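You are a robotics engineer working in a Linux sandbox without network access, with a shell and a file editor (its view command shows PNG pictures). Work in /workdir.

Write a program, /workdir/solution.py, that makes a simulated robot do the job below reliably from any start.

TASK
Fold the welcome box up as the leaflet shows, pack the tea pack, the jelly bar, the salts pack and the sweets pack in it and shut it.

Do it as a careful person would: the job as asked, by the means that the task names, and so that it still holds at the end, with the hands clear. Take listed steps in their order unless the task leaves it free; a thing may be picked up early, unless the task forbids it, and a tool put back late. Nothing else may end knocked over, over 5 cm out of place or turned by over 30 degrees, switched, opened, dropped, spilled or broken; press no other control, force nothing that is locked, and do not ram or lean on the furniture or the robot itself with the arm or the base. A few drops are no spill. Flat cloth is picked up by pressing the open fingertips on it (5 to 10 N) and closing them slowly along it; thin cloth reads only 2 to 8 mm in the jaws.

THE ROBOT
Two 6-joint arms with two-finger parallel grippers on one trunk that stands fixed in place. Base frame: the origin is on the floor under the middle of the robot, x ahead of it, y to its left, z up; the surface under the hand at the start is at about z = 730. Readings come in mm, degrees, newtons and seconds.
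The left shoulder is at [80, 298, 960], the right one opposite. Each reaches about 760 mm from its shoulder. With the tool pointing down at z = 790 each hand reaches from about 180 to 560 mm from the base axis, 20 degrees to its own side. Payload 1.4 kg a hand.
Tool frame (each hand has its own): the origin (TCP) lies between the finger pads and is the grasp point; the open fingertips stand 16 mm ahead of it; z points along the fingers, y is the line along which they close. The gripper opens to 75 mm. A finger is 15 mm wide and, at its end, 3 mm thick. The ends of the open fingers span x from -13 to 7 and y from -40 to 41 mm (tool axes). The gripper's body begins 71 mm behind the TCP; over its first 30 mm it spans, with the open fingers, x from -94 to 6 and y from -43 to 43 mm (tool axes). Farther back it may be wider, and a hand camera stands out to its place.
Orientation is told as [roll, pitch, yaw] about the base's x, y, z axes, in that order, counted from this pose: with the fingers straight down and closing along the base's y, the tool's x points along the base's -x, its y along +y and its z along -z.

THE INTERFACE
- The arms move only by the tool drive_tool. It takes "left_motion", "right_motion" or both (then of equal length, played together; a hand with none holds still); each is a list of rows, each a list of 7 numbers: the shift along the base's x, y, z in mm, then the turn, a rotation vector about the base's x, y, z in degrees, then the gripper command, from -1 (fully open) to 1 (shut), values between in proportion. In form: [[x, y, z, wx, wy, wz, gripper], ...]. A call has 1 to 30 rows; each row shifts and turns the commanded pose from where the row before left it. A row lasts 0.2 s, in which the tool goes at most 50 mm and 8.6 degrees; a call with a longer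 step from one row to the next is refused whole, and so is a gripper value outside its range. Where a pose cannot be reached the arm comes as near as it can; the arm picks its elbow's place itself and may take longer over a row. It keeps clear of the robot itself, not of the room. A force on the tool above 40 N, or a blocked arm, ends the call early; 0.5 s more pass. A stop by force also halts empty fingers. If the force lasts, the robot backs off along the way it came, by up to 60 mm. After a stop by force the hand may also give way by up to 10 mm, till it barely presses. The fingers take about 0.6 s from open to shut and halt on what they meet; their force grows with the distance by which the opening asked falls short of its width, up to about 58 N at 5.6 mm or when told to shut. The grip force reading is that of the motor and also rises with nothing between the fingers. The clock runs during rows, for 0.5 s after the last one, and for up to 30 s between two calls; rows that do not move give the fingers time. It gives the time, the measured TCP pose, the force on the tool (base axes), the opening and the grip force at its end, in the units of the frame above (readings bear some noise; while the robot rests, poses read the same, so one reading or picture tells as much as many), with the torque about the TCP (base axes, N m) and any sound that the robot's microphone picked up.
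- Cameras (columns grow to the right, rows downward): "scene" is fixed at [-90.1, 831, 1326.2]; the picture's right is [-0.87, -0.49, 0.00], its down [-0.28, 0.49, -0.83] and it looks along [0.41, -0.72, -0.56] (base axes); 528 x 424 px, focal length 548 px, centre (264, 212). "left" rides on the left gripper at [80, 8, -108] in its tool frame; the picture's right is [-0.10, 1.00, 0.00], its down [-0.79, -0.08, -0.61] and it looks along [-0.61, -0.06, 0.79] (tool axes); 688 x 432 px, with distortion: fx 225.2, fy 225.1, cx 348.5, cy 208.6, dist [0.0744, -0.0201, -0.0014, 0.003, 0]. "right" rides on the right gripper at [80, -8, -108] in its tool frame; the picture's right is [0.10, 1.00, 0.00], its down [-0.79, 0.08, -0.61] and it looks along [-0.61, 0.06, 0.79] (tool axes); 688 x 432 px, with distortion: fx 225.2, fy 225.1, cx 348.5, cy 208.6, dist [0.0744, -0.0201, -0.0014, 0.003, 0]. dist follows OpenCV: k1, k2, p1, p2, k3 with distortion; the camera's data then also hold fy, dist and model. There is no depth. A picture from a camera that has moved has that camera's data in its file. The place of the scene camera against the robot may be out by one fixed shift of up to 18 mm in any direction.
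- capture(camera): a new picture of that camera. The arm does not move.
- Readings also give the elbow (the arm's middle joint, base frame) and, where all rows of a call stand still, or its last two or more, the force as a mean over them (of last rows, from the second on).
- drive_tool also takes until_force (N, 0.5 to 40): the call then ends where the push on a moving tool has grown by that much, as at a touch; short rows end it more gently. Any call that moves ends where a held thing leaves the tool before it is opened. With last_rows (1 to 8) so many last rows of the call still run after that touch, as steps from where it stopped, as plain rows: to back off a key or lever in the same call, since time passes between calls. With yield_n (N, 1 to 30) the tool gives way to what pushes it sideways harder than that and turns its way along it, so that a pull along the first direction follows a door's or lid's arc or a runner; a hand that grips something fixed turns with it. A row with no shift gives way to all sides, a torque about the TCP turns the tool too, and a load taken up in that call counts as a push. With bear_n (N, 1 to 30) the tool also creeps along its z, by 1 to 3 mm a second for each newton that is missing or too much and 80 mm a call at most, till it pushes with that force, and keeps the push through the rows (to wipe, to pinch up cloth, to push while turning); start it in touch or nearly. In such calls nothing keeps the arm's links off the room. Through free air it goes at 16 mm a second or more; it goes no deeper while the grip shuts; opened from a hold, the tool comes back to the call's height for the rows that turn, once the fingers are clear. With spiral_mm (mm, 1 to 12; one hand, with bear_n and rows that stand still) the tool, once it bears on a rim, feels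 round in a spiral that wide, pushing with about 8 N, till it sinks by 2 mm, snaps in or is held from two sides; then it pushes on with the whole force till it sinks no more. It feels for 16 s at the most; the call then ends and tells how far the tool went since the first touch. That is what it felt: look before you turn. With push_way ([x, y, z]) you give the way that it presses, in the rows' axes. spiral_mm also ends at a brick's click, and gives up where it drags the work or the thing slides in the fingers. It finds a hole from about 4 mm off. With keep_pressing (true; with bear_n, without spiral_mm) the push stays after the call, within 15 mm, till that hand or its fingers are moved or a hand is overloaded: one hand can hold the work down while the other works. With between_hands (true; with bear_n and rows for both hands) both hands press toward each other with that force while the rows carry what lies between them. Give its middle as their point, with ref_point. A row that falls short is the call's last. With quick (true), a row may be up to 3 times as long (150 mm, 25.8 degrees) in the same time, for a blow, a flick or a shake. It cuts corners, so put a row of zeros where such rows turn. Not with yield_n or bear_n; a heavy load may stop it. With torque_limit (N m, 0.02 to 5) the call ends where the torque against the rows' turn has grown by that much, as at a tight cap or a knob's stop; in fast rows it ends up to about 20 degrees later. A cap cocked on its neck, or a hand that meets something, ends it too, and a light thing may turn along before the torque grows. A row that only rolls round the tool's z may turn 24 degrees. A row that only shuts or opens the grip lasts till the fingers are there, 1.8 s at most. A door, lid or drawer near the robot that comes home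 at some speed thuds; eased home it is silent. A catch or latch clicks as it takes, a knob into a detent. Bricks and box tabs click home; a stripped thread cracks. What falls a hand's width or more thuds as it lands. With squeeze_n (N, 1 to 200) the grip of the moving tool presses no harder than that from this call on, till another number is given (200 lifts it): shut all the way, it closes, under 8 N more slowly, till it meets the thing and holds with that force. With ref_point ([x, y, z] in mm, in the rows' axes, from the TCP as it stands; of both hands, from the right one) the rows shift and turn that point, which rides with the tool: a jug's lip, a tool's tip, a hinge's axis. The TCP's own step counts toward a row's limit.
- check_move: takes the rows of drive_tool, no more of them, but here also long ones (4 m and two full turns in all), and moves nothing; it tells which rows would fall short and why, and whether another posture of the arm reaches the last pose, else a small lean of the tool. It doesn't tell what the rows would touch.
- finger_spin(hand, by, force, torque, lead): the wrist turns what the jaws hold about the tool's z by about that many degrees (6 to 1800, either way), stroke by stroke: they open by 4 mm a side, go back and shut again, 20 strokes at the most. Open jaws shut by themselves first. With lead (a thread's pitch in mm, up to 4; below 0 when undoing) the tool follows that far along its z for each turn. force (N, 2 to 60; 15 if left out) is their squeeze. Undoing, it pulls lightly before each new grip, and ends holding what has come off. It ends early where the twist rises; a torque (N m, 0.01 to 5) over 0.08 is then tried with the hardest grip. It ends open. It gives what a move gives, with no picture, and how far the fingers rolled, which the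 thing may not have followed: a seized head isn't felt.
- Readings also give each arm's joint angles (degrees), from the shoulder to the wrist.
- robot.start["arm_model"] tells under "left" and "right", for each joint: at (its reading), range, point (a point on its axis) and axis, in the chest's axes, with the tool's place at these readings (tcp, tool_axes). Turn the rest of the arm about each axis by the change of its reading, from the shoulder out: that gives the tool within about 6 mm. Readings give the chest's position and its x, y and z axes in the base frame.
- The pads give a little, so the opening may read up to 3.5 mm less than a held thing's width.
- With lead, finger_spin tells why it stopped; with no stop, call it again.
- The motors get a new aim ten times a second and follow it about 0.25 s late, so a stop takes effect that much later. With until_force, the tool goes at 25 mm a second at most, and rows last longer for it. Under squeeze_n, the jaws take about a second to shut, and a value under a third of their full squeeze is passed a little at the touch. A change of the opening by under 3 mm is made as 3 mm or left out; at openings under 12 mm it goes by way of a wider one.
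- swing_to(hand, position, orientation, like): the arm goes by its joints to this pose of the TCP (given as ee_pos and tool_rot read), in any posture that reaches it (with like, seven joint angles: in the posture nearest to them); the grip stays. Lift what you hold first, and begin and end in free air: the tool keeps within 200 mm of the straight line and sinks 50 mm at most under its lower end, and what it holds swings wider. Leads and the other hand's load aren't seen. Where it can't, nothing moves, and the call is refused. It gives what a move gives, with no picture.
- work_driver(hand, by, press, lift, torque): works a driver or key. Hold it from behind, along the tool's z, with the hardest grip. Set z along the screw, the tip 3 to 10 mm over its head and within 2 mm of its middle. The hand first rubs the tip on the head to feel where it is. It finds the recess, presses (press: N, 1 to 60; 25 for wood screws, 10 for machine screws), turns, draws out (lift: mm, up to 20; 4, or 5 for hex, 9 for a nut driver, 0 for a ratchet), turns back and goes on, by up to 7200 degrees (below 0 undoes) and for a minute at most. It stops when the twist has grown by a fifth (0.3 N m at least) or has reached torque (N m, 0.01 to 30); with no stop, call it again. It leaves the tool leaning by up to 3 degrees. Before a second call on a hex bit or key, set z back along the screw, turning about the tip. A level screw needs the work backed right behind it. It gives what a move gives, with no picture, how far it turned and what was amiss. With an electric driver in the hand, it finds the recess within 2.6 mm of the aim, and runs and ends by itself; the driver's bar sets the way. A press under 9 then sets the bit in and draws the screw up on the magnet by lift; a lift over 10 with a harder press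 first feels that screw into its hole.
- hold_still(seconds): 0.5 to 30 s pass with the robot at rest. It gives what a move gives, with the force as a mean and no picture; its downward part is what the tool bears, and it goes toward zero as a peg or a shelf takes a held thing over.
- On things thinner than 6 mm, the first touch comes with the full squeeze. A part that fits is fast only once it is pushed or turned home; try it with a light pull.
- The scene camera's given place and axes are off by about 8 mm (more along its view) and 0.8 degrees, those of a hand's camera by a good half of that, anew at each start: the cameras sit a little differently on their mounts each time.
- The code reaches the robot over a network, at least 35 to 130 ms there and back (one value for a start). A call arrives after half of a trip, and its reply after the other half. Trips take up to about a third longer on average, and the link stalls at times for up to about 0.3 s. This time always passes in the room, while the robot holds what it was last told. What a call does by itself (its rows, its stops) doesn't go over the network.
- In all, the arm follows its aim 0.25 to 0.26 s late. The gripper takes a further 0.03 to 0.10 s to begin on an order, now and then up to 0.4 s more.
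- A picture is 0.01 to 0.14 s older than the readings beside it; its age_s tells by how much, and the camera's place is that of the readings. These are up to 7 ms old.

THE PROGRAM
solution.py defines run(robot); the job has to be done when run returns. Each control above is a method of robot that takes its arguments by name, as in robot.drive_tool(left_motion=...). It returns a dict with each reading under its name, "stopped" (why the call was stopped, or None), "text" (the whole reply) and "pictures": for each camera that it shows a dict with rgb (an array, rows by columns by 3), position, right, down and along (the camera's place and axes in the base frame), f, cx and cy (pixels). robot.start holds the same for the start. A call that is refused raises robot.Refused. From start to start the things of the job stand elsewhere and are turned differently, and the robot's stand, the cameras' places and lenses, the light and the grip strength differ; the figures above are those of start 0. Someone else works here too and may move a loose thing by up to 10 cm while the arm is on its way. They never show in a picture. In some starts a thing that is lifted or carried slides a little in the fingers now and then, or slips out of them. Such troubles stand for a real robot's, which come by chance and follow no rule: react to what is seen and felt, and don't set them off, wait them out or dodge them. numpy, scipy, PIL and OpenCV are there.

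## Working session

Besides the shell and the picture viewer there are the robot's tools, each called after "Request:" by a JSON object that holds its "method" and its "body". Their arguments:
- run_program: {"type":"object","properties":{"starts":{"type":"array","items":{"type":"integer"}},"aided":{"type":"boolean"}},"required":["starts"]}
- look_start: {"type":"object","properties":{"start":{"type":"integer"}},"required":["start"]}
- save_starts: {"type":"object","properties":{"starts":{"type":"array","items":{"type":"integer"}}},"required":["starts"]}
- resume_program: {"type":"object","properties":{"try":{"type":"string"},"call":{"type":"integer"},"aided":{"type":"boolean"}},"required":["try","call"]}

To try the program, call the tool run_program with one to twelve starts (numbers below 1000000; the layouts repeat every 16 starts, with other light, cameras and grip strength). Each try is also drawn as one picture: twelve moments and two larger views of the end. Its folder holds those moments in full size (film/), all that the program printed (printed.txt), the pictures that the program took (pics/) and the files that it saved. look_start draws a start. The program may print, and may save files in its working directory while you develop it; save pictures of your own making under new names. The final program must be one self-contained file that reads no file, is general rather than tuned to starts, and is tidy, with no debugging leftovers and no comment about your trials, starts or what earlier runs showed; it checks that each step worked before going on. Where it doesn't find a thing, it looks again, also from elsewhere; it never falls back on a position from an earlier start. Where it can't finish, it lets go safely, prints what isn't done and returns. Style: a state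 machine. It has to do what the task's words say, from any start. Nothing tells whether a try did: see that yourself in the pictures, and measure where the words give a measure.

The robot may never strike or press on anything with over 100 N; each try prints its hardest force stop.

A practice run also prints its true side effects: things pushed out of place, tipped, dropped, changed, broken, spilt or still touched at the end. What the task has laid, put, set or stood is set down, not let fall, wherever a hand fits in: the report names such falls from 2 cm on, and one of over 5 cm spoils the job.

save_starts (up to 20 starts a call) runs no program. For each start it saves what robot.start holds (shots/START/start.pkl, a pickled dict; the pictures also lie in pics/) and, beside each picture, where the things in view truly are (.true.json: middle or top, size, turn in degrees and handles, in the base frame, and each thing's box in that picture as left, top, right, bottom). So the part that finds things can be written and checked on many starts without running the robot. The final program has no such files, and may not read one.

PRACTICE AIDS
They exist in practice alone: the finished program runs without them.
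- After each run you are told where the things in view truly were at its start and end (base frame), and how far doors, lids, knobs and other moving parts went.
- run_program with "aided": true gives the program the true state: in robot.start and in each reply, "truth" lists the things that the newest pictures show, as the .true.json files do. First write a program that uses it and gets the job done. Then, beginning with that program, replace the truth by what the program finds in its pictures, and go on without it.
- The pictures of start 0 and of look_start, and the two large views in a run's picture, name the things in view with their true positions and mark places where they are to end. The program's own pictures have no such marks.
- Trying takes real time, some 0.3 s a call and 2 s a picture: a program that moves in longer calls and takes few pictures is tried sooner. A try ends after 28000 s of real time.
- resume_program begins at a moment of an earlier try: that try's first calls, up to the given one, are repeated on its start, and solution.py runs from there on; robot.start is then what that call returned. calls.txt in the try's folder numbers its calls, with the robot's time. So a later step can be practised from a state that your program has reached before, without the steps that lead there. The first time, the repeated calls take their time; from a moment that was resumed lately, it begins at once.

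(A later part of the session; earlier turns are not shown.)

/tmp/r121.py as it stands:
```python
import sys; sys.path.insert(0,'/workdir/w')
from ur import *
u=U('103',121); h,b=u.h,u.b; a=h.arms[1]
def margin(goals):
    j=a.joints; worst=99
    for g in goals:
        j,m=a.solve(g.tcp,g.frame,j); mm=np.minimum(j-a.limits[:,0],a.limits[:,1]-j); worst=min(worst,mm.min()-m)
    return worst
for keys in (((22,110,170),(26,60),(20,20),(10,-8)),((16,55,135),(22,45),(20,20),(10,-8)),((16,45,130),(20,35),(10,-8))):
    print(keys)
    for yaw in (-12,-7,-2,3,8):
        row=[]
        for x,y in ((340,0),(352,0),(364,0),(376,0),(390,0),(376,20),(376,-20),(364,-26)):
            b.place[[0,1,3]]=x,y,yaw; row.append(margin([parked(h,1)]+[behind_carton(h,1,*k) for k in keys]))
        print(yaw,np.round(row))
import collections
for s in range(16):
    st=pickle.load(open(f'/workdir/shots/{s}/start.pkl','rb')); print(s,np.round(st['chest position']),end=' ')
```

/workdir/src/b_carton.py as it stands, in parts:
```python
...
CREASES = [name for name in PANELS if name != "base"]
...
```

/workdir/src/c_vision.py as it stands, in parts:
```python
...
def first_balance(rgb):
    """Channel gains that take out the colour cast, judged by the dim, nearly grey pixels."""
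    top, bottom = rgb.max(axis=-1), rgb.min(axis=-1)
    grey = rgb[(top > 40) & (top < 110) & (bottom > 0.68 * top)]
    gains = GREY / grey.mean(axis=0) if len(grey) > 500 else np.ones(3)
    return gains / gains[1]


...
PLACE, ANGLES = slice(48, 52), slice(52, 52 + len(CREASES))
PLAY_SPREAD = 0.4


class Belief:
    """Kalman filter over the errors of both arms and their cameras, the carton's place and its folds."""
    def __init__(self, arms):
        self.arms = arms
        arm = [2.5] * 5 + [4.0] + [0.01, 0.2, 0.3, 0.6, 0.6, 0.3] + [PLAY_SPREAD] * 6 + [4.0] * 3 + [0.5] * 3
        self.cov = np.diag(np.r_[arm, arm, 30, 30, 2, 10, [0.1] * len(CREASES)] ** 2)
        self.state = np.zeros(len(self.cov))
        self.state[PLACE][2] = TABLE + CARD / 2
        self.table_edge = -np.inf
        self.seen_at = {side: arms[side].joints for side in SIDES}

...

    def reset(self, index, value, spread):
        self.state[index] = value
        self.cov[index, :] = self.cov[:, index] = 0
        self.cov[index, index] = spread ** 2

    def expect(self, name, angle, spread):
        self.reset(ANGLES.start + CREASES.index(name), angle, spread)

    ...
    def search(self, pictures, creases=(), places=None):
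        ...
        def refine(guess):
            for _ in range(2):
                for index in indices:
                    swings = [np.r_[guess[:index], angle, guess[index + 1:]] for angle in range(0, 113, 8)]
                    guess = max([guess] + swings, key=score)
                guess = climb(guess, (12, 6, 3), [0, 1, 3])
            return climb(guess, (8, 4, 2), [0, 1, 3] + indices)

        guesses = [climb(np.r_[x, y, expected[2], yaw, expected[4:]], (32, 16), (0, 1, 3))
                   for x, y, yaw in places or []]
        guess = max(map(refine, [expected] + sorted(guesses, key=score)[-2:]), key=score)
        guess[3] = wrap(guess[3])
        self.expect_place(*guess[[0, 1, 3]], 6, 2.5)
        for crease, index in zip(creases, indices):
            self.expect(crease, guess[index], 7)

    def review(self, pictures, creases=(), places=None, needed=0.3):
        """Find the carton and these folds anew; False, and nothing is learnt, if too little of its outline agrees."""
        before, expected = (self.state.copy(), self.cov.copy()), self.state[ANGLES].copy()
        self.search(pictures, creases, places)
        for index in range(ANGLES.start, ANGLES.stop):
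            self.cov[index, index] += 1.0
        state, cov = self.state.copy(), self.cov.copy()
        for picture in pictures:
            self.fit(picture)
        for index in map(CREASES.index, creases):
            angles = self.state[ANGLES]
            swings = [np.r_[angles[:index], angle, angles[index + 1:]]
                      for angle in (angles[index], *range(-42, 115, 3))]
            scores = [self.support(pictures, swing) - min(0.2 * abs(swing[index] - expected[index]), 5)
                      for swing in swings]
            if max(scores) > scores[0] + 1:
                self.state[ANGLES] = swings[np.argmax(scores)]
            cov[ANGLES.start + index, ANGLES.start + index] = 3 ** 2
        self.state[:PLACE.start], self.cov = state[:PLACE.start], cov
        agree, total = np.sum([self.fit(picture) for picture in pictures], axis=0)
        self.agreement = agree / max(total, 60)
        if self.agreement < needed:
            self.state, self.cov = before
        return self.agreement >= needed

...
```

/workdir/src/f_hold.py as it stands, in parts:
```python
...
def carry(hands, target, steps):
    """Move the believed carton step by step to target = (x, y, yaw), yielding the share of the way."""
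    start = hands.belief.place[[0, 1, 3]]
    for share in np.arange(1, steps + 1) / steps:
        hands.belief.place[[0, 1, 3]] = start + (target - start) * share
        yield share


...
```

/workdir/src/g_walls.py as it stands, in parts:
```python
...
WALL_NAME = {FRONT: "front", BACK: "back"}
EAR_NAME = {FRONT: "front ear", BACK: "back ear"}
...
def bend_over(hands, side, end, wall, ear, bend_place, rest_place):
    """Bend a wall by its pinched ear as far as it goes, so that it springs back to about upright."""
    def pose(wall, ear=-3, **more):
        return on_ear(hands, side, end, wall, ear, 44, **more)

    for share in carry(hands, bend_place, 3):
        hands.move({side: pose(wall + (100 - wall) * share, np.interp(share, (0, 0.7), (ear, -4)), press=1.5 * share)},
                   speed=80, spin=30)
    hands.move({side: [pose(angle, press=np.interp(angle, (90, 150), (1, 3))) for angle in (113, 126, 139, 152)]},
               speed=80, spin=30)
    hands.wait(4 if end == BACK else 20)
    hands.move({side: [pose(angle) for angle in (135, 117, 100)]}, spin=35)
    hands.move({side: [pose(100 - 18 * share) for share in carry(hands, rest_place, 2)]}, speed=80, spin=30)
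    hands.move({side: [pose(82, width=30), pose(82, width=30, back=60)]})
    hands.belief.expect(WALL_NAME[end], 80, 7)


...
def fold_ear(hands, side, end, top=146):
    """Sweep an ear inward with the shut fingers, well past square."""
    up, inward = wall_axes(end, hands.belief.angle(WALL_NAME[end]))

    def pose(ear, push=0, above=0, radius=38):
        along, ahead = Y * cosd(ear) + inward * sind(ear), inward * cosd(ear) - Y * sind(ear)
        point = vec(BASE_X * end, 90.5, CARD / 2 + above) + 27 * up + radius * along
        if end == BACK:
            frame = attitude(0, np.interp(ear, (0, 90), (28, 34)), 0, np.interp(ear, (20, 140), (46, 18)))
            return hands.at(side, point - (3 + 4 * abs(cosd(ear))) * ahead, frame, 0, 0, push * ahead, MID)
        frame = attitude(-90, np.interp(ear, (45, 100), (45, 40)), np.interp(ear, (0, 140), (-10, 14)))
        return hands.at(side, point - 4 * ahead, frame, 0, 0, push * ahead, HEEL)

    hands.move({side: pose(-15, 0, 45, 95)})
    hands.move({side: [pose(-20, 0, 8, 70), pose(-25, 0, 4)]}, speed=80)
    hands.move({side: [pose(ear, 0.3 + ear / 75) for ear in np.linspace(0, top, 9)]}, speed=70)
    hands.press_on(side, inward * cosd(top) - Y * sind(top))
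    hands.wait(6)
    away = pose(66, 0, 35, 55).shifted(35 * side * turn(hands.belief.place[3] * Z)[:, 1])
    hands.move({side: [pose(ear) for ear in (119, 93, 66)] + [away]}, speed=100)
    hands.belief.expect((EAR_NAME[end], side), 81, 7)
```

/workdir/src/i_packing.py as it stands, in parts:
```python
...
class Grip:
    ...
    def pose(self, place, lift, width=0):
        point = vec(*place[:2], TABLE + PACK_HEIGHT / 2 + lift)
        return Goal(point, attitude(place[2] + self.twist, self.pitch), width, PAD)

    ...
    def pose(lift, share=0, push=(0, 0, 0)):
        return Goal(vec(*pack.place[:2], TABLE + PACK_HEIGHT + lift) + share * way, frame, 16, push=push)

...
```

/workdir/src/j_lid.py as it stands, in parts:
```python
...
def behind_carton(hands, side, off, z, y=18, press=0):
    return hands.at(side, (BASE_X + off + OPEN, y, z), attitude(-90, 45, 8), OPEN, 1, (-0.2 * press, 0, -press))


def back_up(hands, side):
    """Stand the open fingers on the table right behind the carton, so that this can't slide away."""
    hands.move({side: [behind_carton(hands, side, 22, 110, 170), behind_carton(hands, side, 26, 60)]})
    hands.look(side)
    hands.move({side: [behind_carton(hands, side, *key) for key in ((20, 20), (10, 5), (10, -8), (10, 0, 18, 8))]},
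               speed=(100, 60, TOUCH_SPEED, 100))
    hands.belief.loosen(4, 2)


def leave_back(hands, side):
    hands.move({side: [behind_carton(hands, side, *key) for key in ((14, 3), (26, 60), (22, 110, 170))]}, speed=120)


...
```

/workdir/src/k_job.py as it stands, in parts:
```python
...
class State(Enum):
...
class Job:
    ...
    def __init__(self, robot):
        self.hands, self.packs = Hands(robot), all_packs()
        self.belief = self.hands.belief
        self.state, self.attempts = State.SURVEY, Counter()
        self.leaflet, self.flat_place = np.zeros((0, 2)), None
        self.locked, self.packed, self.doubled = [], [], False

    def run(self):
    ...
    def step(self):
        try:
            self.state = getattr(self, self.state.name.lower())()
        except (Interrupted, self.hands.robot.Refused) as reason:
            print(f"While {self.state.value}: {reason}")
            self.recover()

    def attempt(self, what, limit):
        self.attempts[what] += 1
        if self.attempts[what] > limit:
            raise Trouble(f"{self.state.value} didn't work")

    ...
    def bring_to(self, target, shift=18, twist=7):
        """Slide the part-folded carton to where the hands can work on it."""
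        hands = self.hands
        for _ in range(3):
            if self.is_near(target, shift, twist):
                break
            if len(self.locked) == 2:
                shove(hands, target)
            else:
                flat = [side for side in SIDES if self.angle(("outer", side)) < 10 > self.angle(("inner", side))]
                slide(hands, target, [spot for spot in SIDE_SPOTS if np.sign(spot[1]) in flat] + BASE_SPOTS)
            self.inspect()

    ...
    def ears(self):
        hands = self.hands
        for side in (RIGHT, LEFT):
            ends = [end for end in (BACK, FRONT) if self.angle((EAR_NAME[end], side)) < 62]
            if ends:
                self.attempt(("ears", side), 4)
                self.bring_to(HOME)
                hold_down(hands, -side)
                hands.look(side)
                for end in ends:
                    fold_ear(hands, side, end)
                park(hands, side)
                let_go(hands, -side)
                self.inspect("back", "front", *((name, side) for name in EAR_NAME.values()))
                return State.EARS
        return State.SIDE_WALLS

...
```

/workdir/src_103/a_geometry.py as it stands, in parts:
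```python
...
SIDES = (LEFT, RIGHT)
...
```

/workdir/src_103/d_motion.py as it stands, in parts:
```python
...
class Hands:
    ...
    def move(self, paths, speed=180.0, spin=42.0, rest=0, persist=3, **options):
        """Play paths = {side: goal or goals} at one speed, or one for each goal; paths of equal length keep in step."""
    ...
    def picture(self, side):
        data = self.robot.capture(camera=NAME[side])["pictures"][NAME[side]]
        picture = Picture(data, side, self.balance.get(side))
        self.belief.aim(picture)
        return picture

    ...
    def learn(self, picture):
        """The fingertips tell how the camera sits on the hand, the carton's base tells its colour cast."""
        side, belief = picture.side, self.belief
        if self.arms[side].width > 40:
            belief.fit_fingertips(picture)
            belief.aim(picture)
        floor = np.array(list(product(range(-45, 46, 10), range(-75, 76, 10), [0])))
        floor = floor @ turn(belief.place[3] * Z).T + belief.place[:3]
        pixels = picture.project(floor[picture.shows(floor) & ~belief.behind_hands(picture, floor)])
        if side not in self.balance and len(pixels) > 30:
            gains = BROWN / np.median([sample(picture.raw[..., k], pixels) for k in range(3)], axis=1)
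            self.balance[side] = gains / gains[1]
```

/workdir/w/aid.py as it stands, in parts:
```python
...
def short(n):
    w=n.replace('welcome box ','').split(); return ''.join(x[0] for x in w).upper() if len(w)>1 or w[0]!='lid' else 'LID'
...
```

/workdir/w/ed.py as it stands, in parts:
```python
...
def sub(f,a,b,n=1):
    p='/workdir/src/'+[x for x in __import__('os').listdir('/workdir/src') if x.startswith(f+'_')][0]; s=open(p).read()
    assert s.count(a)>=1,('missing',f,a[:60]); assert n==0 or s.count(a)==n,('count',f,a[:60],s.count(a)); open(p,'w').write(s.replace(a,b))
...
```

```bash
cd /workdir && cat > /tmp/e.py <<'EOF'
import sys; sys.path.insert(0,'w')
from ed import *
sub('d','''            self.balance[side] = gains / gains[1]
''','''            self.balance[side] = (gains / gains[1]) ** 0.4 * first_balance(picture.raw) ** 0.6
''')
sub('d','''"""The fingertips tell how the camera sits on the hand, the carton's base tells its colour cast."""''',
'''"""The fingertips tell how the camera sits on the hand; the carton's base and the table tell its colour cast."""''')
sub('c','''PLAY_SPREAD = 0.4
''','''PLAY_SPREAD = 0.4
# Card springs back: till these folds have been bent right over, they can't stand beyond these angles.
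UNBENT = {"front": 60, "back": 60, **dict.fromkeys(product(("front ear", "back ear"), SIDES), 45)}
''')
sub('c','''        self.table_edge = -np.inf
''','''        self.table_edge, self.unbent = -np.inf, dict(UNBENT)
''')
sub('c','''    def reset(self, index, value, spread):''','''    def swing(self, crease, least, step):
        """The angles at which a fold may stand."""
        return range(least, self.unbent.get(crease, 115), step)

    def reset(self, index, value, spread):''')
sub('c','''                for index in indices:
                    swings = [np.r_[guess[:index], angle, guess[index + 1:]] for angle in range(0, 113, 8)]
''','''                for crease, index in zip(creases, indices):
                    swings = [np.r_[guess[:index], angle, guess[index + 1:]] for angle in self.swing(crease, 0, 8)]
''')
sub('c','''            self.expect(crease, guess[index], 7)
''','''            self.expect(crease, min(guess[index], self.unbent.get(crease, 180) - 7), 7)
''')
sub('c','''        for index in map(CREASES.index, creases):
            angles = self.state[ANGLES]
            swings = [np.r_[angles[:index], angle, angles[index + 1:]]
                      for angle in (angles[index], *range(-42, 115, 3))]
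''','''        for crease in creases:
            index, angles = CREASES.index(crease), self.state[ANGLES]
            swings = [np.r_[angles[:index], angle, angles[index + 1:]]
                      for angle in (angles[index], *self.swing(crease, -42, 3))]
''')
sub('g','''    for share in carry(hands, bend_place, 3):
''','''    hands.belief.unbent.pop(WALL_NAME[end], None)
    for share in carry(hands, bend_place, 3):
''')
sub('g','''    hands.move({side: pose(-15, 0, 45, 95)})
''','''    hands.belief.unbent.pop((EAR_NAME[end], side), None)
    hands.move({side: pose(-15, 0, 45, 95)})
''')
sub('j','''[behind_carton(hands, side, 22, 110, 170), behind_carton(hands, side, 26, 60)]''','''[behind_carton(hands, side, 20, 60, 140), behind_carton(hands, side, 24, 48)]''')
sub('j','''((14, 3), (26, 60), (22, 110, 170))''','''((14, 3), (24, 48), (20, 60, 140))''')
sub('k','''        self.locked, self.packed, self.doubled = [], [], False
''','''        self.locked, self.packed, self.doubled, self.fell_short = [], [], False, False
''')
sub('k','''            print(f"While {self.state.value}: {reason}")
''','''            print(f"While {self.state.value}: {reason}")
            self.fell_short = "reach" in str(reason)
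''')
sub('k','''        """Slide the part-folded carton to where the hands can work on it."""
        hands = self.hands
        for _ in range(3):
''','''        """Slide the part-folded carton to where the hands can work on it; more exactly if one has fallen short."""
        hands = self.hands
        if self.fell_short:
            shift, twist, self.fell_short = 10, 4, False
        for _ in range(3):
''')
sub('k','''            if ends:
                self.attempt(("ears", side), 4)
''','''            if ends:
                if self.attempts["ears", side] and self.angle("front") < 58:
                    return State.FRONT_WALL
                self.attempt(("ears", side), 4)
''')
EOF
python /tmp/e.py && python /tmp/r120.py | head -9 | tail -4 | cut -c1-400; sed -i 's/^for keys in .*/for keys in (((20,60,140),(24,48),(20,20),(10,-8)),):/' /tmp/r121.py; python /tmp/r121.py | head -6; cat w/go.sh; sed -n 1,140p src/i_packing.py
```

```text
[353.5   8.5 728.1   5.8] 0.7 {}
[388.4   8.1 727.6  25. ] 0.54 {'back': 77, "('back ear', -1)": 11, "('wing', -1)": -18}
[387.1   2.8 727.5  18.2] 0.52 {'back': 72, 'front': 4, "('front ear', -1)": 2, "('front ear', 1)": 18}
[390.6  13.3 727.2   2.4] 0.65 {'front': 44, 'back': 71, "('front ear', -1)": 18}
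((20, 60, 140), (24, 48), (20, 20), (10, -8))
-12 [ 21.  18.  13.   3. -63.   4. -12.   7.]
-7 [30. 27. 24. 18.  8. 19. 14. 20.]
-2 [39. 36. 34. 28. 21. 28. 25. 30.]
3 [41. 41. 41. 37. 31. 38. 35. 39.]
8 [41. 41. 41. 41. 39. 41. 40. 41.]
#!/bin/bash
# go.sh UNTIL [strict] [runs-glob] [extra]
cat > /workdir/solution.py <<EOT
import sys; sys.path.insert(0,'/workdir/w')
from aid import *
@main
def run(robot):
    CFG.update(until='$1',strict=${2:-0})
    job=auto(robot,'${3:-}')
    job.attempts['recovery']=0
    $4
    job.run()
EOT


# ----------------------------------------------------------------------------- packing

CARRY_HEIGHT, RIM_HEIGHT = 24, 77
STOW_PITCH = 33     # with less, the hand's body meets the lid


class Grip:
    """How the jaws sit on a pack: along its length or across it, turned by twist against it."""

    def __init__(self, pack, lengthwise, twist, pitch):
        self.side, self.lengthwise, self.twist, self.pitch = pack.side, lengthwise, twist, pitch
        self.span = pack.size[0 if lengthwise else 1]
        self.opening = min(OPEN, self.span + 24)

    def pose(self, place, lift, width=0):
        point = vec(*place[:2], TABLE + PACK_HEIGHT / 2 + lift)
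        return Goal(point, attitude(place[2] + self.twist, self.pitch), width, PAD)

    def fingertips(self, place):
        goal = self.pose(place, 0)
        return [goal.tcp + goal.frame @ vec(x, side * (self.opening / 2 + 4), 14) for x in (-14, 7) for side in SIDES]

    def check(self, hands):
        if not -7 < hands.arms[self.side].width - self.span < 4:
            raise Interrupted("the pack isn't in the fingers")


def choose_grip(hands, pack, others, pitches):
    """A grip with one of these pitches that the arm can take where the pack lies."""
    outward = np.degrees(np.arctan2(pack.place[1] - pack.side * 298, pack.place[0] - 80))
    for lengthwise, pitch in product((False, True) if pack.size[0] < OPEN - 12 else (False,), pitches):
        first = wrap(pack.place[2] + 90 * lengthwise - outward, 180) + outward
        for yaw in (first, first - 180 * np.sign(first - outward)):
            grip = Grip(pack, lengthwise, yaw - pack.place[2], pitch)
            room = all(other.distance(grip.fingertips(pack.place)) > 7 for other in others)
            down = [grip.pose(pack.place, z) for z in (70, 47, 24, 0)]
            if room and abs(yaw) < 125 and hands.reaches(pack.side, *down):
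                return grip
    return None


def hover(hands, pack, goal):
    """Go above a pack and look at it; True if it lies where it was thought to."""
    side, thought = pack.side, pack.place.copy()
    hands.move({side: goal})
    if not pack.spot([hands.look(side)]):
        pack.place = None
        raise Interrupted("a pack isn't where it was")
    return np.linalg.norm(pack.place[:2] - thought[:2]) < 22 and abs(pack.place[2] - thought[2]) < 12


def pick(hands, pack, others, pitches):
    """Take a pack; returns the grip, or None if there is none to be had."""
    side = pack.side
    for _ in range(4):
        grip = choose_grip(hands, pack, others, pitches)
        if grip is None:
            return None
        if hover(hands, pack, grip.pose(pack.place, 70, grip.opening)):
            break
    hands.move({side: grip.pose(pack.place, 24, grip.opening)}, speed=120)
    hands.settle(side, (grip.opening - grip.span) / 3)
    hands.move({side: grip.pose(pack.place, 0, grip.opening)}, speed=TOUCH_SPEED)
    if hands.miss(side)[2] > 8:
        raise Interrupted("a finger has come down on a pack")
    hands.move({side: grip.pose(pack.place, 0)}, rest=3, squeeze_n=14)
    grip.check(hands)
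    hands.move({side: grip.pose(pack.place, CARRY_HEIGHT)}, speed=100)
    grip.check(hands)
    return grip


def draw_nearer(hands, pack):
    """Press on a pack that can't be gripped where it lies, and slide it toward the middle of the hand's reach."""
    side = pack.side
    way = vec(400, side * 340, 0) - vec(*pack.place[:2], 0)
    way *= min(1, 100 / np.linalg.norm(way))
    outward = np.degrees(np.arctan2(pack.place[1] - side * 298, pack.place[0] - 80))

    def pose(lift, share=0, push=(0, 0, 0)):
        return Goal(vec(*pack.place[:2], TABLE + PACK_HEIGHT + lift) + share * way, frame, 16, push=push)

    def stroke():
        return [pose(0, 0, -3 * Z), pose(0, 1, 1.2 * way / np.linalg.norm(way) - 3 * Z)]

    frame = attitude(-85 * side, 30)
    if pack.place[0] > 450 or not hands.reaches(side, pose(60, 0.15), *stroke(), pose(70, 1)):
        frame = attitude(outward, np.interp(pack.place[0], (280, 560), (0, 45)))
    hover(hands, pack, pose(60, 0.15))
    hands.move({side: [pose(20), pose(0), *stroke()]}, speed=(80, TOUCH_SPEED, 80, 70), rest=1)
    hands.move({side: [pose(0, 1), pose(70, 1)]}, speed=120)
    pack.place[:2] += way[:2]
    pack.spot([hands.look(side)])


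def set_aside(hands, pack, others, blocked):
    """Put a pack on a free spot at its side of the carton, turned to suit the grip for stowing it."""
    side, grip = pack.side, pick(hands, pack, others, (25, 12, 36, 0, 45))
    if grip is None:
        return draw_nearer(hands, pack)
    spots = sorted(product(range(360, 481, 20), side * np.arange(330, 491, 20)),
                   key=lambda spot: np.linalg.norm(spot - pack.place[:2]) + abs(spot[1]))
    spots = [spot for spot in spots
             if cdist([spot], blocked).min() > 70 and all(other.distance([spot]) > 62 for other in others)]
    place = vec(*spots[0], -grip.twist) if spots else pack.place
    hands.move({side: [grip.pose((pack.place + place) / 2, CARRY_HEIGHT), grip.pose(place, CARRY_HEIGHT)]})
    grip.check(hands)
    hands.move({side: grip.pose(place, -1)}, speed=TOUCH_SPEED, rest=1)
    hands.move({side: grip.pose(place, 0, grip.opening)}, rest=1, squeeze_n=200)
    hands.move({side: grip.pose(place, 75, grip.opening)}, speed=140)
    pack.place = place


def over_berth(hands, pack, lift, width=0, x=2, y=38):
    return hands.at(pack.side, (x, y, CARD + PACK_HEIGHT / 2 + lift), attitude(0, STOW_PITCH), width, anchor=PAD)


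def stow(hands, pack, grip):
    """Carry a pack into the carton and set it down."""
    side, floor, y = pack.side, pack.layer * PACK_HEIGHT, min(38, 63 - grip.span / 2)
    pack.place = None
    hands.move({side: over_berth(hands, pack, CARRY_HEIGHT, x=-10, y=200)})
    hands.look(side)
    grip.check(hands)
    hands.move({side: [over_berth(hands, pack, RIM_HEIGHT, x=-10, y=170),
                       over_berth(hands, pack, RIM_HEIGHT, x=-4, y=y)]})
    hands.move({side: [over_berth(hands, pack, lift, y=y) for lift in (50, floor + 12)]}, speed=100)
    hands.move({side: over_berth(hands, pack, floor - 1, y=y)}, speed=TOUCH_SPEED, rest=1)
    width = hands.arms[side].width + 8
    hands.move({side: hands.here(side, PAD).shifted(width=width)}, rest=2, squeeze_n=200)
    hands.move({side: [hands.goal[side].shifted(lift * Z) for lift in (30, 100 - floor)]}, speed=100)


def lies_inside(hands, pack):
    """Look down into the carton for the pack's colour."""
    hands.move({pack.side: over_berth(hands, pack, 125, 60, x=0)})
    picture = hands.look(pack.side)
    pixels = np.vstack([np.argwhere(ndimage.binary_opening(pack.mask(picture, pale=True)))[:, ::-1], (0, 0)])
```

```bash
cd /workdir && awk 'length>120' src/*.py; bash w/go.sh DONE && cat solution.py && cat w/z.sh
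```

```text
import sys; sys.path.insert(0,'/workdir/w')
from aid import *
@main
def run(robot):
    CFG.update(until='DONE',strict=0)
    job=auto(robot,'')
    job.attempts['recovery']=0
    
    job.run()
#!/bin/bash
# z.sh run [starts]: compact trouble summary
for f in $(ls -v /workdir/runs/$1*/out.txt); do s=$(basename $(dirname $f)); s=${s#*start}; [ -n "$2" ] && [[ " $2 " != *" $s "* ]] && continue
python3 - $f $s <<'P'
import re,sys
out=[];ev=[];last=None
for l in open(sys.argv[1]):
    if l.startswith('#'):
        _,st,span=l.split()[:3]; a,b=span.split('-'); st=st[:4]
        if ev or st!=last: out.append(f"{st}@{a}"+(f"[{'; '.join(ev)}]" if ev else ''))
        elif out: out[-1]+='+'
        last=None if ev else st; ev=[]
    elif l.startswith('!!'):
        w=l.split(); ev.append(f"{w[1]} {w[2]} "+('slip' if 'left the' in l else 'FORCE' if 'force' in l else 'body' if 'body' in l else re.sub(r'.*row \d+: ','',l.strip())[:34]))
    elif l.startswith('While') and 'stopped in' not in l and 'out of reach' not in l: ev.append(l.split(': ')[1].strip()[4:24])
    elif l.startswith(('Gave','EXC')): out.append(l.strip()[:60])
    elif 'LOST' in l: ev.append('LOST'+l.split()[1])
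print(sys.argv[2]+':',' '.join(out))
P
done
```

Request:
{"method": "run_program", "body": {"starts": [118,120,121,122,123,124,126,130,135,136,137,143], "aided": true}}

```text
start 118: the program ran to its end; ended at 969 s after 610 calls; force stops 2, the hardest at 40 N; side effects: none; picture: runs/105_start118/film.png
truly, at the start (base frame, mm): welcome box middle [378.0, 159.0, 731.0], turned -92.0 degrees; tea pack middle [400.0, 441.0, 738.0], turned -56.0 degrees; welcome box inside top [382.0, 159.0, 732.0], turned -92.0 degrees; jelly bar middle [593.0, 319.0, 738.0], turned -72.0 degrees; salts pack middle [278.0, -123.0, 738.0], turned 2.0 degrees; sweets pack middle [462.0, -115.0, 738.0], turned -167.0 degrees; welcome box left front ear middle [299.0, 278.0, 731.0], turned to -0.0 degrees (shut 90.0, open 0.0); welcome box right front ear middle [291.0, 47.0, 731.0], turned to -0.0 degrees (shut 90.0, open 0.0); welcome box right inner wall middle [371.0, -24.0, 731.0], turned to 0.0 degrees (shut 90.0, open 0.0); welcome box right wall top middle [372.0, 7.0, 731.0], turned to 0.0 degrees (shut 90.0, open 0.0); welcome box right outer wall middle [373.0, 37.0, 731.0], turned to 0.0 degrees (shut 90.0, open 0.0); welcome box left outer wall middle [382.0, 281.0, 731.0], turned to -0.0 degrees (shut 90.0, open 0.0); welcome box left wall top middle [383.0, 312.0, 731.0], turned to 0.0 degrees (shut 90.0, open 0.0); welcome box left inner wall middle [384.0, 342.0, 731.0], turned to 0.0 degrees (shut 90.0, open 0.0); welcome box front wall middle [294.0, 162.0, 731.0], turned to 0.0 degrees (shut 90.0, open 0.0); welcome box right back ear middle [457.0, 41.0, 731.0], turned to 0.0 degrees (shut 90.0, open 0.0)
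truly, at the end (base frame, mm): welcome box right outer wall middle [360.0, -95.0, 760.0], turned to 89.5 degrees (shut 90.0, open 0.0); welcome box right wall top middle [360.0, -93.0, 788.0], turned to 88.6 degrees (shut 90.0, open 0.0); welcome box right inner wall middle [360.0, -90.0, 760.0], turned to 91.0 degrees (shut 90.0, open 0.0); welcome box left outer wall middle [366.0, 92.0, 760.0], turned to 89.5 degrees (shut 90.0, open 0.0); welcome box left wall top middle [366.0, 90.0, 788.0], turned to 89.1 degrees (shut 90.0, open 0.0); welcome box left inner wall middle [366.0, 87.0, 760.0], turned to 90.6 degrees (shut 90.0, open 0.0); welcome box left lid wing middle [365.0, 82.0, 765.0], turned to 93.9 degrees (shut 90.0, open 0.0); welcome box tuck flap middle [309.0, 0.0, 758.0], turned to 88.6 degrees (shut 90.0, open 0.0); welcome box front wall middle [307.0, 0.0, 759.0], turned to 89.2 degrees (shut 90.0, open 0.0); welcome box lid middle [363.0, -2.0, 786.0], turned to 90.9 degrees (shut 90.0, open 0.0)
truly, parts that move: welcome box left front ear turns from 90 (shut) to 0 (open) degrees: -0 at the start, -1.3 to 152.7 on the way, 89.5 at the end; welcome box right front ear turns from 90 (shut) to 0 (open) degrees: -0 at the start, -5.8 to 154.7 on the way, 89.5 at the end; welcome box right inner wall turns from 90 (shut) to 0 (open) degrees: 0 at the start, 0 to 105 on the way, 91 at the end; welcome box right wall top turns from 90 (shut) to 0 (open) degrees: 0 at the start, -0.2 to 101 on the way, 88.6 at the end; welcome box right outer wall turns from 90 (shut) to 0 (open) degrees: 0 at the start, -0.3 to 90.5 on the way, 89.5 at the end; welcome box left outer wall turns from 90 (shut) to 0 (open) degrees: -0 at the start, -0.1 to 90.5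 on the way, 89.5 at the end; welcome box left wall top turns from 90 (shut) to 0 (open) degrees: 0 at the start, -0.3 to 101.4 on the way, 89.1 at the end; welcome box left inner wall turns from 90 (shut) to 0 (open) degrees: 0 at the start, 0 to 109.6 on the way, 90.6 at the end

start 120: the program ran to its end; ended at 1033 s after 655 calls; force stops 0; side effects: none; picture: runs/105_start120/film.png
truly, at the start (base frame, mm): welcome box middle [455.0, 49.0, 731.0], turned -90.0 degrees; tea pack middle [584.0, 331.0, 738.0], turned -26.0 degrees; welcome box inside top [459.0, 49.0, 732.0], turned -90.0 degrees; jelly bar middle [452.0, 388.0, 738.0], turned 179.0 degrees; salts pack middle [392.0, -210.0, 738.0], turned -132.0 degrees; sweets pack middle [604.0, -169.0, 738.0], turned -18.0 degrees; welcome box right front ear middle [372.0, -66.0, 731.0], turned to -0.0 degrees (shut 90.0, open 0.0); welcome box front wall middle [371.0, 50.0, 731.0], turned to 0.0 degrees (shut 90.0, open 0.0); welcome box right outer wall middle [455.0, -73.0, 731.0], turned to 0.0 degrees (shut 90.0, open 0.0); welcome box right wall top middle [455.0, -103.0, 731.0], turned to 0.0 degrees (shut 90.0, open 0.0); welcome box right inner wall middle [455.0, -134.0, 731.0], turned to 0.0 degrees (shut 90.0, open 0.0); welcome box left front ear middle [372.0, 165.0, 731.0], turned to -0.0 degrees (shut 90.0, open 0.0); welcome box right back ear middle [538.0, -66.0, 731.0], turned to 0.0 degrees (shut 90.0, open 0.0); welcome box back wall middle [540.0, 49.0, 731.0], turned to -0.0 degrees (shut 90.0, open 0.0); welcome box left outer wall middle [455.0, 171.0, 731.0], turned to -0.0 degrees (shut 90.0, open 0.0); welcome box left wall top middle [455.0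, 202.0, 731.0], turned to 0.0 degrees (shut 90.0, open 0.0)
truly, at the end (base frame, mm): welcome box right wall top middle [369.0, -100.0, 788.0], turned to 88.0 degrees (shut 90.0, open 0.0); welcome box left outer wall middle [371.0, 84.0, 760.0], turned to 89.5 degrees (shut 90.0, open 0.0); welcome box right outer wall middle [369.0, -103.0, 760.0], turned to 89.5 degrees (shut 90.0, open 0.0); welcome box left wall top middle [371.0, 82.0, 788.0], turned to 87.5 degrees (shut 90.0, open 0.0); welcome box left inner wall middle [371.0, 79.0, 760.0], turned to 91.8 degrees (shut 90.0, open 0.0); welcome box right inner wall middle [369.0, -97.0, 760.0], turned to 91.3 degrees (shut 90.0, open 0.0); welcome box right lid wing middle [368.0, -92.0, 765.0], turned to 95.3 degrees (shut 90.0, open 0.0); welcome box tuck flap middle [316.0, -8.0, 758.0], turned to 88.7 degrees (shut 90.0, open 0.0); welcome box front wall middle [314.0, -8.0, 759.0], turned to 89.2 degrees (shut 90.0, open 0.0); welcome box lid middle [370.0, -9.0, 786.0], turned to 90.9 degrees (shut 90.0, open 0.0)
truly, parts that move: welcome box right front ear turns from 90 (shut) to 0 (open) degrees: -0 at the start, -7.2 to 143.7 on the way, 89.5 at the end; welcome box front wall turns from 90 (shut) to 0 (open) degrees: 0 at the start, 0 to 142.8 on the way, 89.2 at the end; welcome box right outer wall turns from 90 (shut) to 0 (open) degrees: 0 at the start, -1.8 to 90.5 on the way, 89.5 at the end; welcome box right wall top turns from 90 (shut) to 0 (open) degrees: 0 at the start, -0.2 to 101.2 on the way, 88 at the end; welcome box right inner wall turns from 90 (shut) to 0 (open) degrees: 0 at the start, 0 to 107.9 on the way, 91.3 at the end; welcome box left front ear turns from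 90 (shut) to 0 (open) degrees: -0 at the start, -1.1 to 148.4 on the way, 89.5 at the end; welcome box right back ear turns from 90 (shut) to 0 (open) degrees: 0 at the start, -6.4 to 146.7 on the way, 89.5 at the end; welcome box back wall turns from 90 (shut) to 0 (open) degrees: -0 at the start, -0 to 142.8 on the way, 91.2 at the end

start 121: the program ran to its end; ended at 860 s after 567 calls; force stops 0; side effects: none; picture: runs/105_start121/film.png
truly, at the start (base frame, mm): welcome box middle [414.0, -52.0, 731.0], turned -158.0 degrees; tea pack middle [493.0, 212.0, 738.0], turned -30.0 degrees; welcome box inside top [416.0, -56.0, 732.0], turned -158.0 degrees; jelly bar middle [542.0, 336.0, 738.0], turned -168.0 degrees; salts pack middle [564.0, -346.0, 738.0], turned -145.0 degrees; sweets pack middle [313.0, -341.0, 738.0], turned -123.0 degrees; welcome box right back ear middle [339.0, -173.0, 731.0], turned to 0.0 degrees (shut 90.0, open 0.0); welcome box front wall middle [382.0, 26.0, 731.0], turned to 0.0 degrees (shut 90.0, open 0.0); welcome box right wall top middle [273.0, -110.0, 731.0], turned to -0.0 degrees (shut 90.0, open 0.0); welcome box right outer wall middle [302.0, -99.0, 731.0], turned to -0.0 degrees (shut 90.0, open 0.0); welcome box right inner wall middle [245.0, -122.0, 731.0], turned to -0.0 degrees (shut 90.0, open 0.0); welcome box left front ear middle [490.0, 68.0, 731.0], turned to -0.0 degrees (shut 90.0, open 0.0); welcome box right lid wing middle [381.0, -250.0, 731.0], turned to 0.0 degrees (shut 90.0, open 0.0); welcome box right front ear middle [276.0, -20.0, 731.0], turned to -0.0 degrees (shut 90.0, open 0.0); welcome box back wall middle [447.0, -130.0, 731.0], turned to -0.0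 degrees (shut 90.0, open 0.0); welcome box lid middle [478.0, -207.0, 731.0], turned to -0.0 degrees (shut 90.0, open 0.0)
truly, at the end (base frame, mm): sweets pack middle [332.0, -436.0, 738.0], turned -121.0 degrees; welcome box left wall top middle [370.0, 96.0, 788.0], turned to 90.1 degrees (shut 90.0, open 0.0); welcome box left outer wall middle [370.0, 99.0, 760.0], turned to 89.5 degrees (shut 90.0, open 0.0); welcome box right outer wall middle [367.0, -88.0, 760.0], turned to 89.5 degrees (shut 90.0, open 0.0); welcome box right wall top middle [367.0, -86.0, 788.0], turned to 90.9 degrees (shut 90.0, open 0.0); welcome box left inner wall middle [370.0, 94.0, 760.0], turned to 89.6 degrees (shut 90.0, open 0.0); welcome box right inner wall middle [367.0, -83.0, 760.0], turned to 88.6 degrees (shut 90.0, open 0.0); welcome box left lid wing middle [369.0, 88.0, 765.0], turned to 94.7 degrees (shut 90.0, open 0.0); welcome box right lid wing middle [366.0, -78.0, 765.0], turned to 94.2 degrees (shut 90.0, open 0.0); welcome box tuck flap middle [314.0, 6.0, 758.0], turned to 88.7 degrees (shut 90.0, open 0.0); welcome box front wall middle [312.0, 6.0, 759.0], turned to 89.2 degrees (shut 90.0, open 0.0); welcome box lid middle [368.0, 5.0, 786.0], turned to 90.9 degrees (shut 90.0, open 0.0)
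truly, parts that move: welcome box right back ear turns from 90 (shut) to 0 (open) degrees: 0 at the start, -4.1 to 142.5 on the way, 89.5 at the end; welcome box front wall turns from 90 (shut) to 0 (open) degrees: 0 at the start, 0 to 142.2 on the way, 89.2 at the end; welcome box right wall top turns from 90 (shut) to 0 (open) degrees: -0 at the start, -0.3 to 99.8 on the way, 90.9 at the end; welcome box right outer wall turns from 90 (shut) to 0 (open) degrees: -0 at the start, -0.8 to 90.5 on the way, 89.5 at the end; welcome box right inner wall turns from 90 (shut) to 0 (open) degrees: -0 at the start, -0 to 108 on the way, 88.6 at the end; welcome box left front ear turns from 90 (shut) to 0 (open) degrees: -0 at the start, -8.5 to 152.6 on the way, 89.5 at the end; welcome box right lid wing turns from 90 (shut) to 0 (open) degrees: 0 at the start, -39 to 165.9 on the way, 94.2 at the end; welcome box right front ear turns from 90 (shut) to 0 (open) degrees: -0 at the start, -5.2 to 138.5 on the way, 89.5 at the end

start 122: the program ran to its end; ended at 847 s after 531 calls; force stops 0; side effects: none; picture: runs/105_start122/film.png
truly, at the start (base frame, mm): welcome box middle [368.0, 86.0, 731.0], turned -69.0 degrees; tea pack middle [548.0, 254.0, 740.0], turned 82.0 degrees; welcome box inside top [372.0, 87.0, 732.0], turned -69.0 degrees; jelly bar middle [429.0, 415.0, 738.0], turned -15.0 degrees; salts pack middle [515.0, -172.0, 738.0], turned -79.0 degrees; sweets pack middle [362.0, -226.0, 738.0], turned 6.0 degrees; welcome box left wall top middle [313.0, 228.0, 731.0], turned to -0.0 degrees (shut 90.0, open 0.0); welcome box left outer wall middle [324.0, 200.0, 731.0], turned to 0.0 degrees (shut 90.0, open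 0.0); welcome box left inner wall middle [303.0, 257.0, 731.0], turned to -0.0 degrees (shut 90.0, open 0.0); welcome box left back ear middle [404.0, 223.0, 731.0], turned to 0.0 degrees (shut 90.0, open 0.0); welcome box left front ear middle [249.0, 164.0, 731.0], turned to -0.0 degrees (shut 90.0, open 0.0); welcome box back wall middle [447.0, 116.0, 731.0], turned to -0.0 degrees (shut 90.0, open 0.0); welcome box left lid wing middle [488.0, 246.0, 731.0], turned to 0.0 degrees (shut 90.0, open 0.0); welcome box front wall middle [290.0, 56.0, 731.0], turned to 0.0 degrees (shut 90.0, open 0.0); welcome box right front ear middle [332.0, -52.0, 731.0], turned to -0.0 degrees (shut 90.0, open 0.0); welcome box lid middle [525.0, 146.0, 731.0], turned to -0.0 degrees (shut 90.0, open 0.0)
truly, at the end (base frame, mm): welcome box right outer wall middle [386.0, -88.0, 760.0], turned to 89.5 degrees (shut 90.0, open 0.0); welcome box right wall top middle [386.0, -86.0, 788.0], turned to 89.0 degrees (shut 90.0, open 0.0); welcome box left outer wall middle [371.0, 99.0, 760.0], turned to 89.5 degrees (shut 90.0, open 0.0); welcome box left wall top middle [371.0, 96.0, 788.0], turned to 87.8 degrees (shut 90.0, open 0.0); welcome box right inner wall middle [386.0, -83.0, 760.0], turned to 90.5 degrees (shut 90.0, open 0.0); welcome box left inner wall middle [371.0, 94.0, 760.0], turned to 91.7 degrees (shut 90.0, open 0.0); welcome box left lid wing middle [371.0, 89.0, 765.0], turned to 93.2 degrees (shut 90.0, open 0.0); welcome box tuck flap middle [324.0, 1.0, 758.0], turned to 88.5 degrees (shut 90.0, open 0.0); welcome box front wall middle [322.0, 1.0, 759.0], turned to 89.3 degrees (shut 90.0, open 0.0); welcome box lid middle [379.0, 5.0, 786.0], turned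 to 91.0 degrees (shut 90.0, open 0.0)
truly, parts that move: welcome box left wall top turns from 90 (shut) to 0 (open) degrees: -0 at the start, -0.1 to 101 on the way, 87.8 at the end; welcome box left outer wall turns from 90 (shut) to 0 (open) degrees: 0 at the start, 0 to 90.5 on the way, 89.5 at the end; welcome box left inner wall turns from 90 (shut) to 0 (open) degrees: -0 at the start, -0 to 106.2 on the way, 91.7 at the end; welcome box left back ear turns from 90 (shut) to 0 (open) degrees: 0 at the start, -6.6 to 142.5 on the way, 89.5 at the end; welcome box left front ear turns from 90 (shut) to 0 (open) degrees: -0 at the start, -1.3 to 154.1 on the way, 89.5 at the end; welcome box back wall turns from 90 (shut) to 0 (open) degrees: -0 at the start, -0 to 142.9 on the way, 91.1 at the end; welcome box left lid wing turns from 90 (shut) to 0 (open) degrees: 0 at the start, -0.6 to 164.1 on the way, 93.2 at the end; welcome box front wall turns from 90 (shut) to 0 (open) degrees: 0 at the start, 0 to 142.7 on the way, 89.3 at the end

start 123: the program ran to its end; ended at 132 s after 114 calls; force stops 0; side effects: none; picture: runs/105_start123/film.png
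truly, at the start (base frame, mm): welcome box middle [307.0, 12.0, 731.0], turned -52.0 degrees; tea pack middle [409.0, 315.0, 738.0], turned 85.0 degrees; welcome box inside top [310.0, 15.0, 732.0], turned -52.0 degrees; jelly bar middle [214.0, 287.0, 738.0], turned 91.0 degrees; salts pack middle [597.0, -240.0, 738.0], turned -79.0 degrees; sweets pack middle [209.0, -246.0, 738.0], turned -14.0 degrees; welcome box left back ear middle [301.0, 154.0, 731.0], turned to 0.0 degrees (shut 90.0, open 0.0); welcome box right front ear middle [314.0, -130.0, 731.0], turned to -0.0 degrees (shut 90.0, open 0.0); welcome box left outer wall middle [232.0, 108.0, 731.0], turned to -0.0 degrees (shut 90.0, open 0.0); welcome box left wall top middle [213.0, 132.0, 731.0], turned to 0.0 degrees (shut 90.0, open 0.0); welcome box left lid wing middle [375.0, 201.0, 731.0], turned to 0.0 degrees (shut 90.0, open 0.0); welcome box right outer wall middle [383.0, -84.0, 731.0], turned to -0.0 degrees (shut 90.0, open 0.0); welcome box right wall top middle [402.0, -108.0, 731.0], turned to 0.0 degrees (shut 90.0, open 0.0); welcome box left inner wall middle [194.0, 156.0, 731.0], turned to 0.0 degrees (shut 90.0, open 0.0); welcome box front wall middle [241.0, -40.0, 731.0], turned to 0.0 degrees (shut 90.0, open 0.0); welcome box right inner wall middle [421.0, -132.0, 731.0], turned to 0.0 degrees (shut 90.0, open 0.0)
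truly, at the end (base frame, mm): welcome box middle [307.0, 12.0, 731.0], turned -52.0 degrees; tea pack middle [409.0, 315.0, 738.0], turned 85.0 degrees; welcome box inside top [310.0, 15.0, 732.0], turned -52.0 degrees; jelly bar middle [214.0, 287.0, 738.0], turned 91.0 degrees; salts pack middle [597.0, -240.0, 738.0], turned -79.0 degrees; sweets pack middle [209.0, -246.0, 738.0], turned -14.0 degrees; welcome box left lid wing middle [375.0, 201.0, 731.0], turned to 0.0 degrees (shut 90.0, open 0.0); welcome box left back ear middle [301.0, 154.0, 731.0], turned to 0.0 degrees (shut 90.0, open 0.0); welcome box left inner wall middle [194.0, 156.0, 731.0], turned to 0.0 degrees (shut 90.0, open 0.0); welcome box right front ear middle [314.0, -130.0, 731.0], turned to -0.0 degrees (shut 90.0, open 0.0); welcome box left wall top middle [213.0, 132.0, 731.0], turned to 0.0 degrees (shut 90.0, open 0.0); welcome box left outer wall middle [232.0, 108.0, 731.0], turned to -0.0 degrees (shut 90.0, open 0.0); welcome box right inner wall middle [421.0, -132.0, 731.0], turned to 0.0 degrees (shut 90.0, open 0.0); welcome box right wall top middle [402.0, -108.0, 731.0], turned to 0.0 degrees (shut 90.0, open 0.0); welcome box lid middle [439.0, 116.0, 731.0], turned to -0.0 degrees (shut 90.0, open 0.0); welcome box tuck flap middle [502.0, 166.0, 731.0], turned to -0.0 degrees (shut 90.0, open 0.0)
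truly, parts that move: welcome box left back ear turns from 90 (shut) to 0 (open) degrees: 0 at the start, 0 to 0 on the way, 0 at the end; welcome box right front ear turns from 90 (shut) to 0 (open) degrees: -0 at the start, -0 to -0 on the way, -0 at the end; welcome box left outer wall turns from 90 (shut) to 0 (open) degrees: -0 at the start, -0 to -0 on the way, -0 at the end; welcome box left wall top turns from 90 (shut) to 0 (open) degrees: 0 at the start, 0 to 0 on the way, 0 at the end; welcome box left lid wing turns from 90 (shut) to 0 (open) degrees: 0 at the start, 0 to 0 on the way, 0 at the end; welcome box right outer wall turns from 90 (shut) to 0 (open) degrees: -0 at the start, -0 to -0 on the way, -0 at the end; welcome box right wall top turns from 90 (shut) to 0 (open) degrees: 0 at the start, 0 to 0 on the way, 0 at the end; welcome box left inner wall turns from 90 (shut) to 0 (open) degrees: 0 at the start, 0 to 0 on the way, 0 at the end

start 124: the program ran to its end; ended at 975 s after 643 calls; force stops 0; side effects: none; picture: runs/105_start124/film.png
truly, at the start (base frame, mm): welcome box middle [392.0, 101.0, 731.0], turned -127.0 degrees; tea pack middle [502.0, 504.0, 738.0], turned 171.0 degrees; welcome box inside top [395.0, 99.0, 732.0], turned -127.0 degrees; jelly bar middle [500.0, 404.0, 738.0], turned -171.0 degrees; salts pack middle [632.0, -216.0, 738.0], turned 1.0 degrees; sweets pack middle [429.0, -171.0, 738.0], turned 3.0 degrees; welcome box right inner wall middle [282.0, -45.0, 731.0], turned to 0.0 degrees (shut 90.0, open 0.0); welcome box right wall top middle [300.0, -21.0, 731.0], turned to 0.0 degrees (shut 90.0, open 0.0); welcome box right back ear middle [389.0, -41.0, 731.0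], turned to 0.0 degrees (shut 90.0, open 0.0); welcome box right outer wall middle [318.0, 4.0, 731.0], turned to -0.0 degrees (shut 90.0, open 0.0); welcome box left front ear middle [394.0, 243.0, 731.0], turned to -0.0 degrees (shut 90.0, open 0.0); welcome box front wall middle [324.0, 152.0, 731.0], turned to 0.0 degrees (shut 90.0, open 0.0); welcome box right lid wing middle [464.0, -85.0, 731.0], turned to 0.0 degrees (shut 90.0, open 0.0); welcome box right front ear middle [256.0, 58.0, 731.0], turned to -0.0 degrees (shut 90.0, open 0.0); welcome box back wall middle [459.0, 51.0, 731.0], turned to -0.0 degrees (shut 90.0, open 0.0); welcome box left outer wall middle [465.0, 199.0, 731.0], turned to -0.0 degrees (shut 90.0, open 0.0)
truly, at the end (base frame, mm): welcome box right outer wall middle [350.0, -82.0, 760.0], turned to 89.5 degrees (shut 90.0, open 0.0); welcome box right wall top middle [350.0, -79.0, 788.0], turned to 85.9 degrees (shut 90.0, open 0.0); welcome box left outer wall middle [378.0, 103.0, 760.0], turned to 89.5 degrees (shut 90.0, open 0.0); welcome box left wall top middle [377.0, 101.0, 788.0], turned to 87.8 degrees (shut 90.0, open 0.0); welcome box right inner wall middle [351.0, -77.0, 760.0], turned to 93.3 degrees (shut 90.0, open 0.0); welcome box left inner wall middle [377.0, 98.0, 760.0], turned to 91.8 degrees (shut 90.0, open 0.0); welcome box front wall middle [308.0, 19.0, 759.0], turned to 89.1 degrees (shut 90.0, open 0.0); welcome box lid middle [364.0, 11.0, 786.0], turned to 90.8 degrees (shut 90.0, open 0.0)
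truly, parts that move: welcome box right inner wall turns from 90 (shut) to 0 (open) degrees: 0 at the start, -5.4 to 118.9 on the way, 93.3 at the end; welcome box right wall top turns from 90 (shut) to 0 (open) degrees: 0 at the start, -0.4 to 88.6 on the way, 85.9 at the end; welcome box right back ear turns from 90 (shut) to 0 (open) degrees: 0 at the start, -5.8 to 144.3 on the way, 89.5 at the end; welcome box right outer wall turns from 90 (shut) to 0 (open) degrees: -0 at the start, -0.7 to 91 on the way, 89.5 at the end; welcome box left front ear turns from 90 (shut) to 0 (open) degrees: -0 at the start, -9.8 to 145.8 on the way, 89.5 at the end; welcome box front wall turns from 90 (shut) to 0 (open) degrees: 0 at the start, 0 to 142.8 on the way, 89.1 at the end; welcome box right lid wing turns from 90 (shut) to 0 (open) degrees: 0 at the start, -25.9 to 169.6 on the way, 93.2 at the end; welcome box right front ear turns from 90 (shut) to 0 (open) degrees: -0 at the start, -5.8 to 147.1 on the way, 89.5 at the end

start 126: the program ran to its end; ended at 1084 s after 701 calls; force stops 1, the hardest at 40 N; side effects: none; picture: runs/105_start126/film.png
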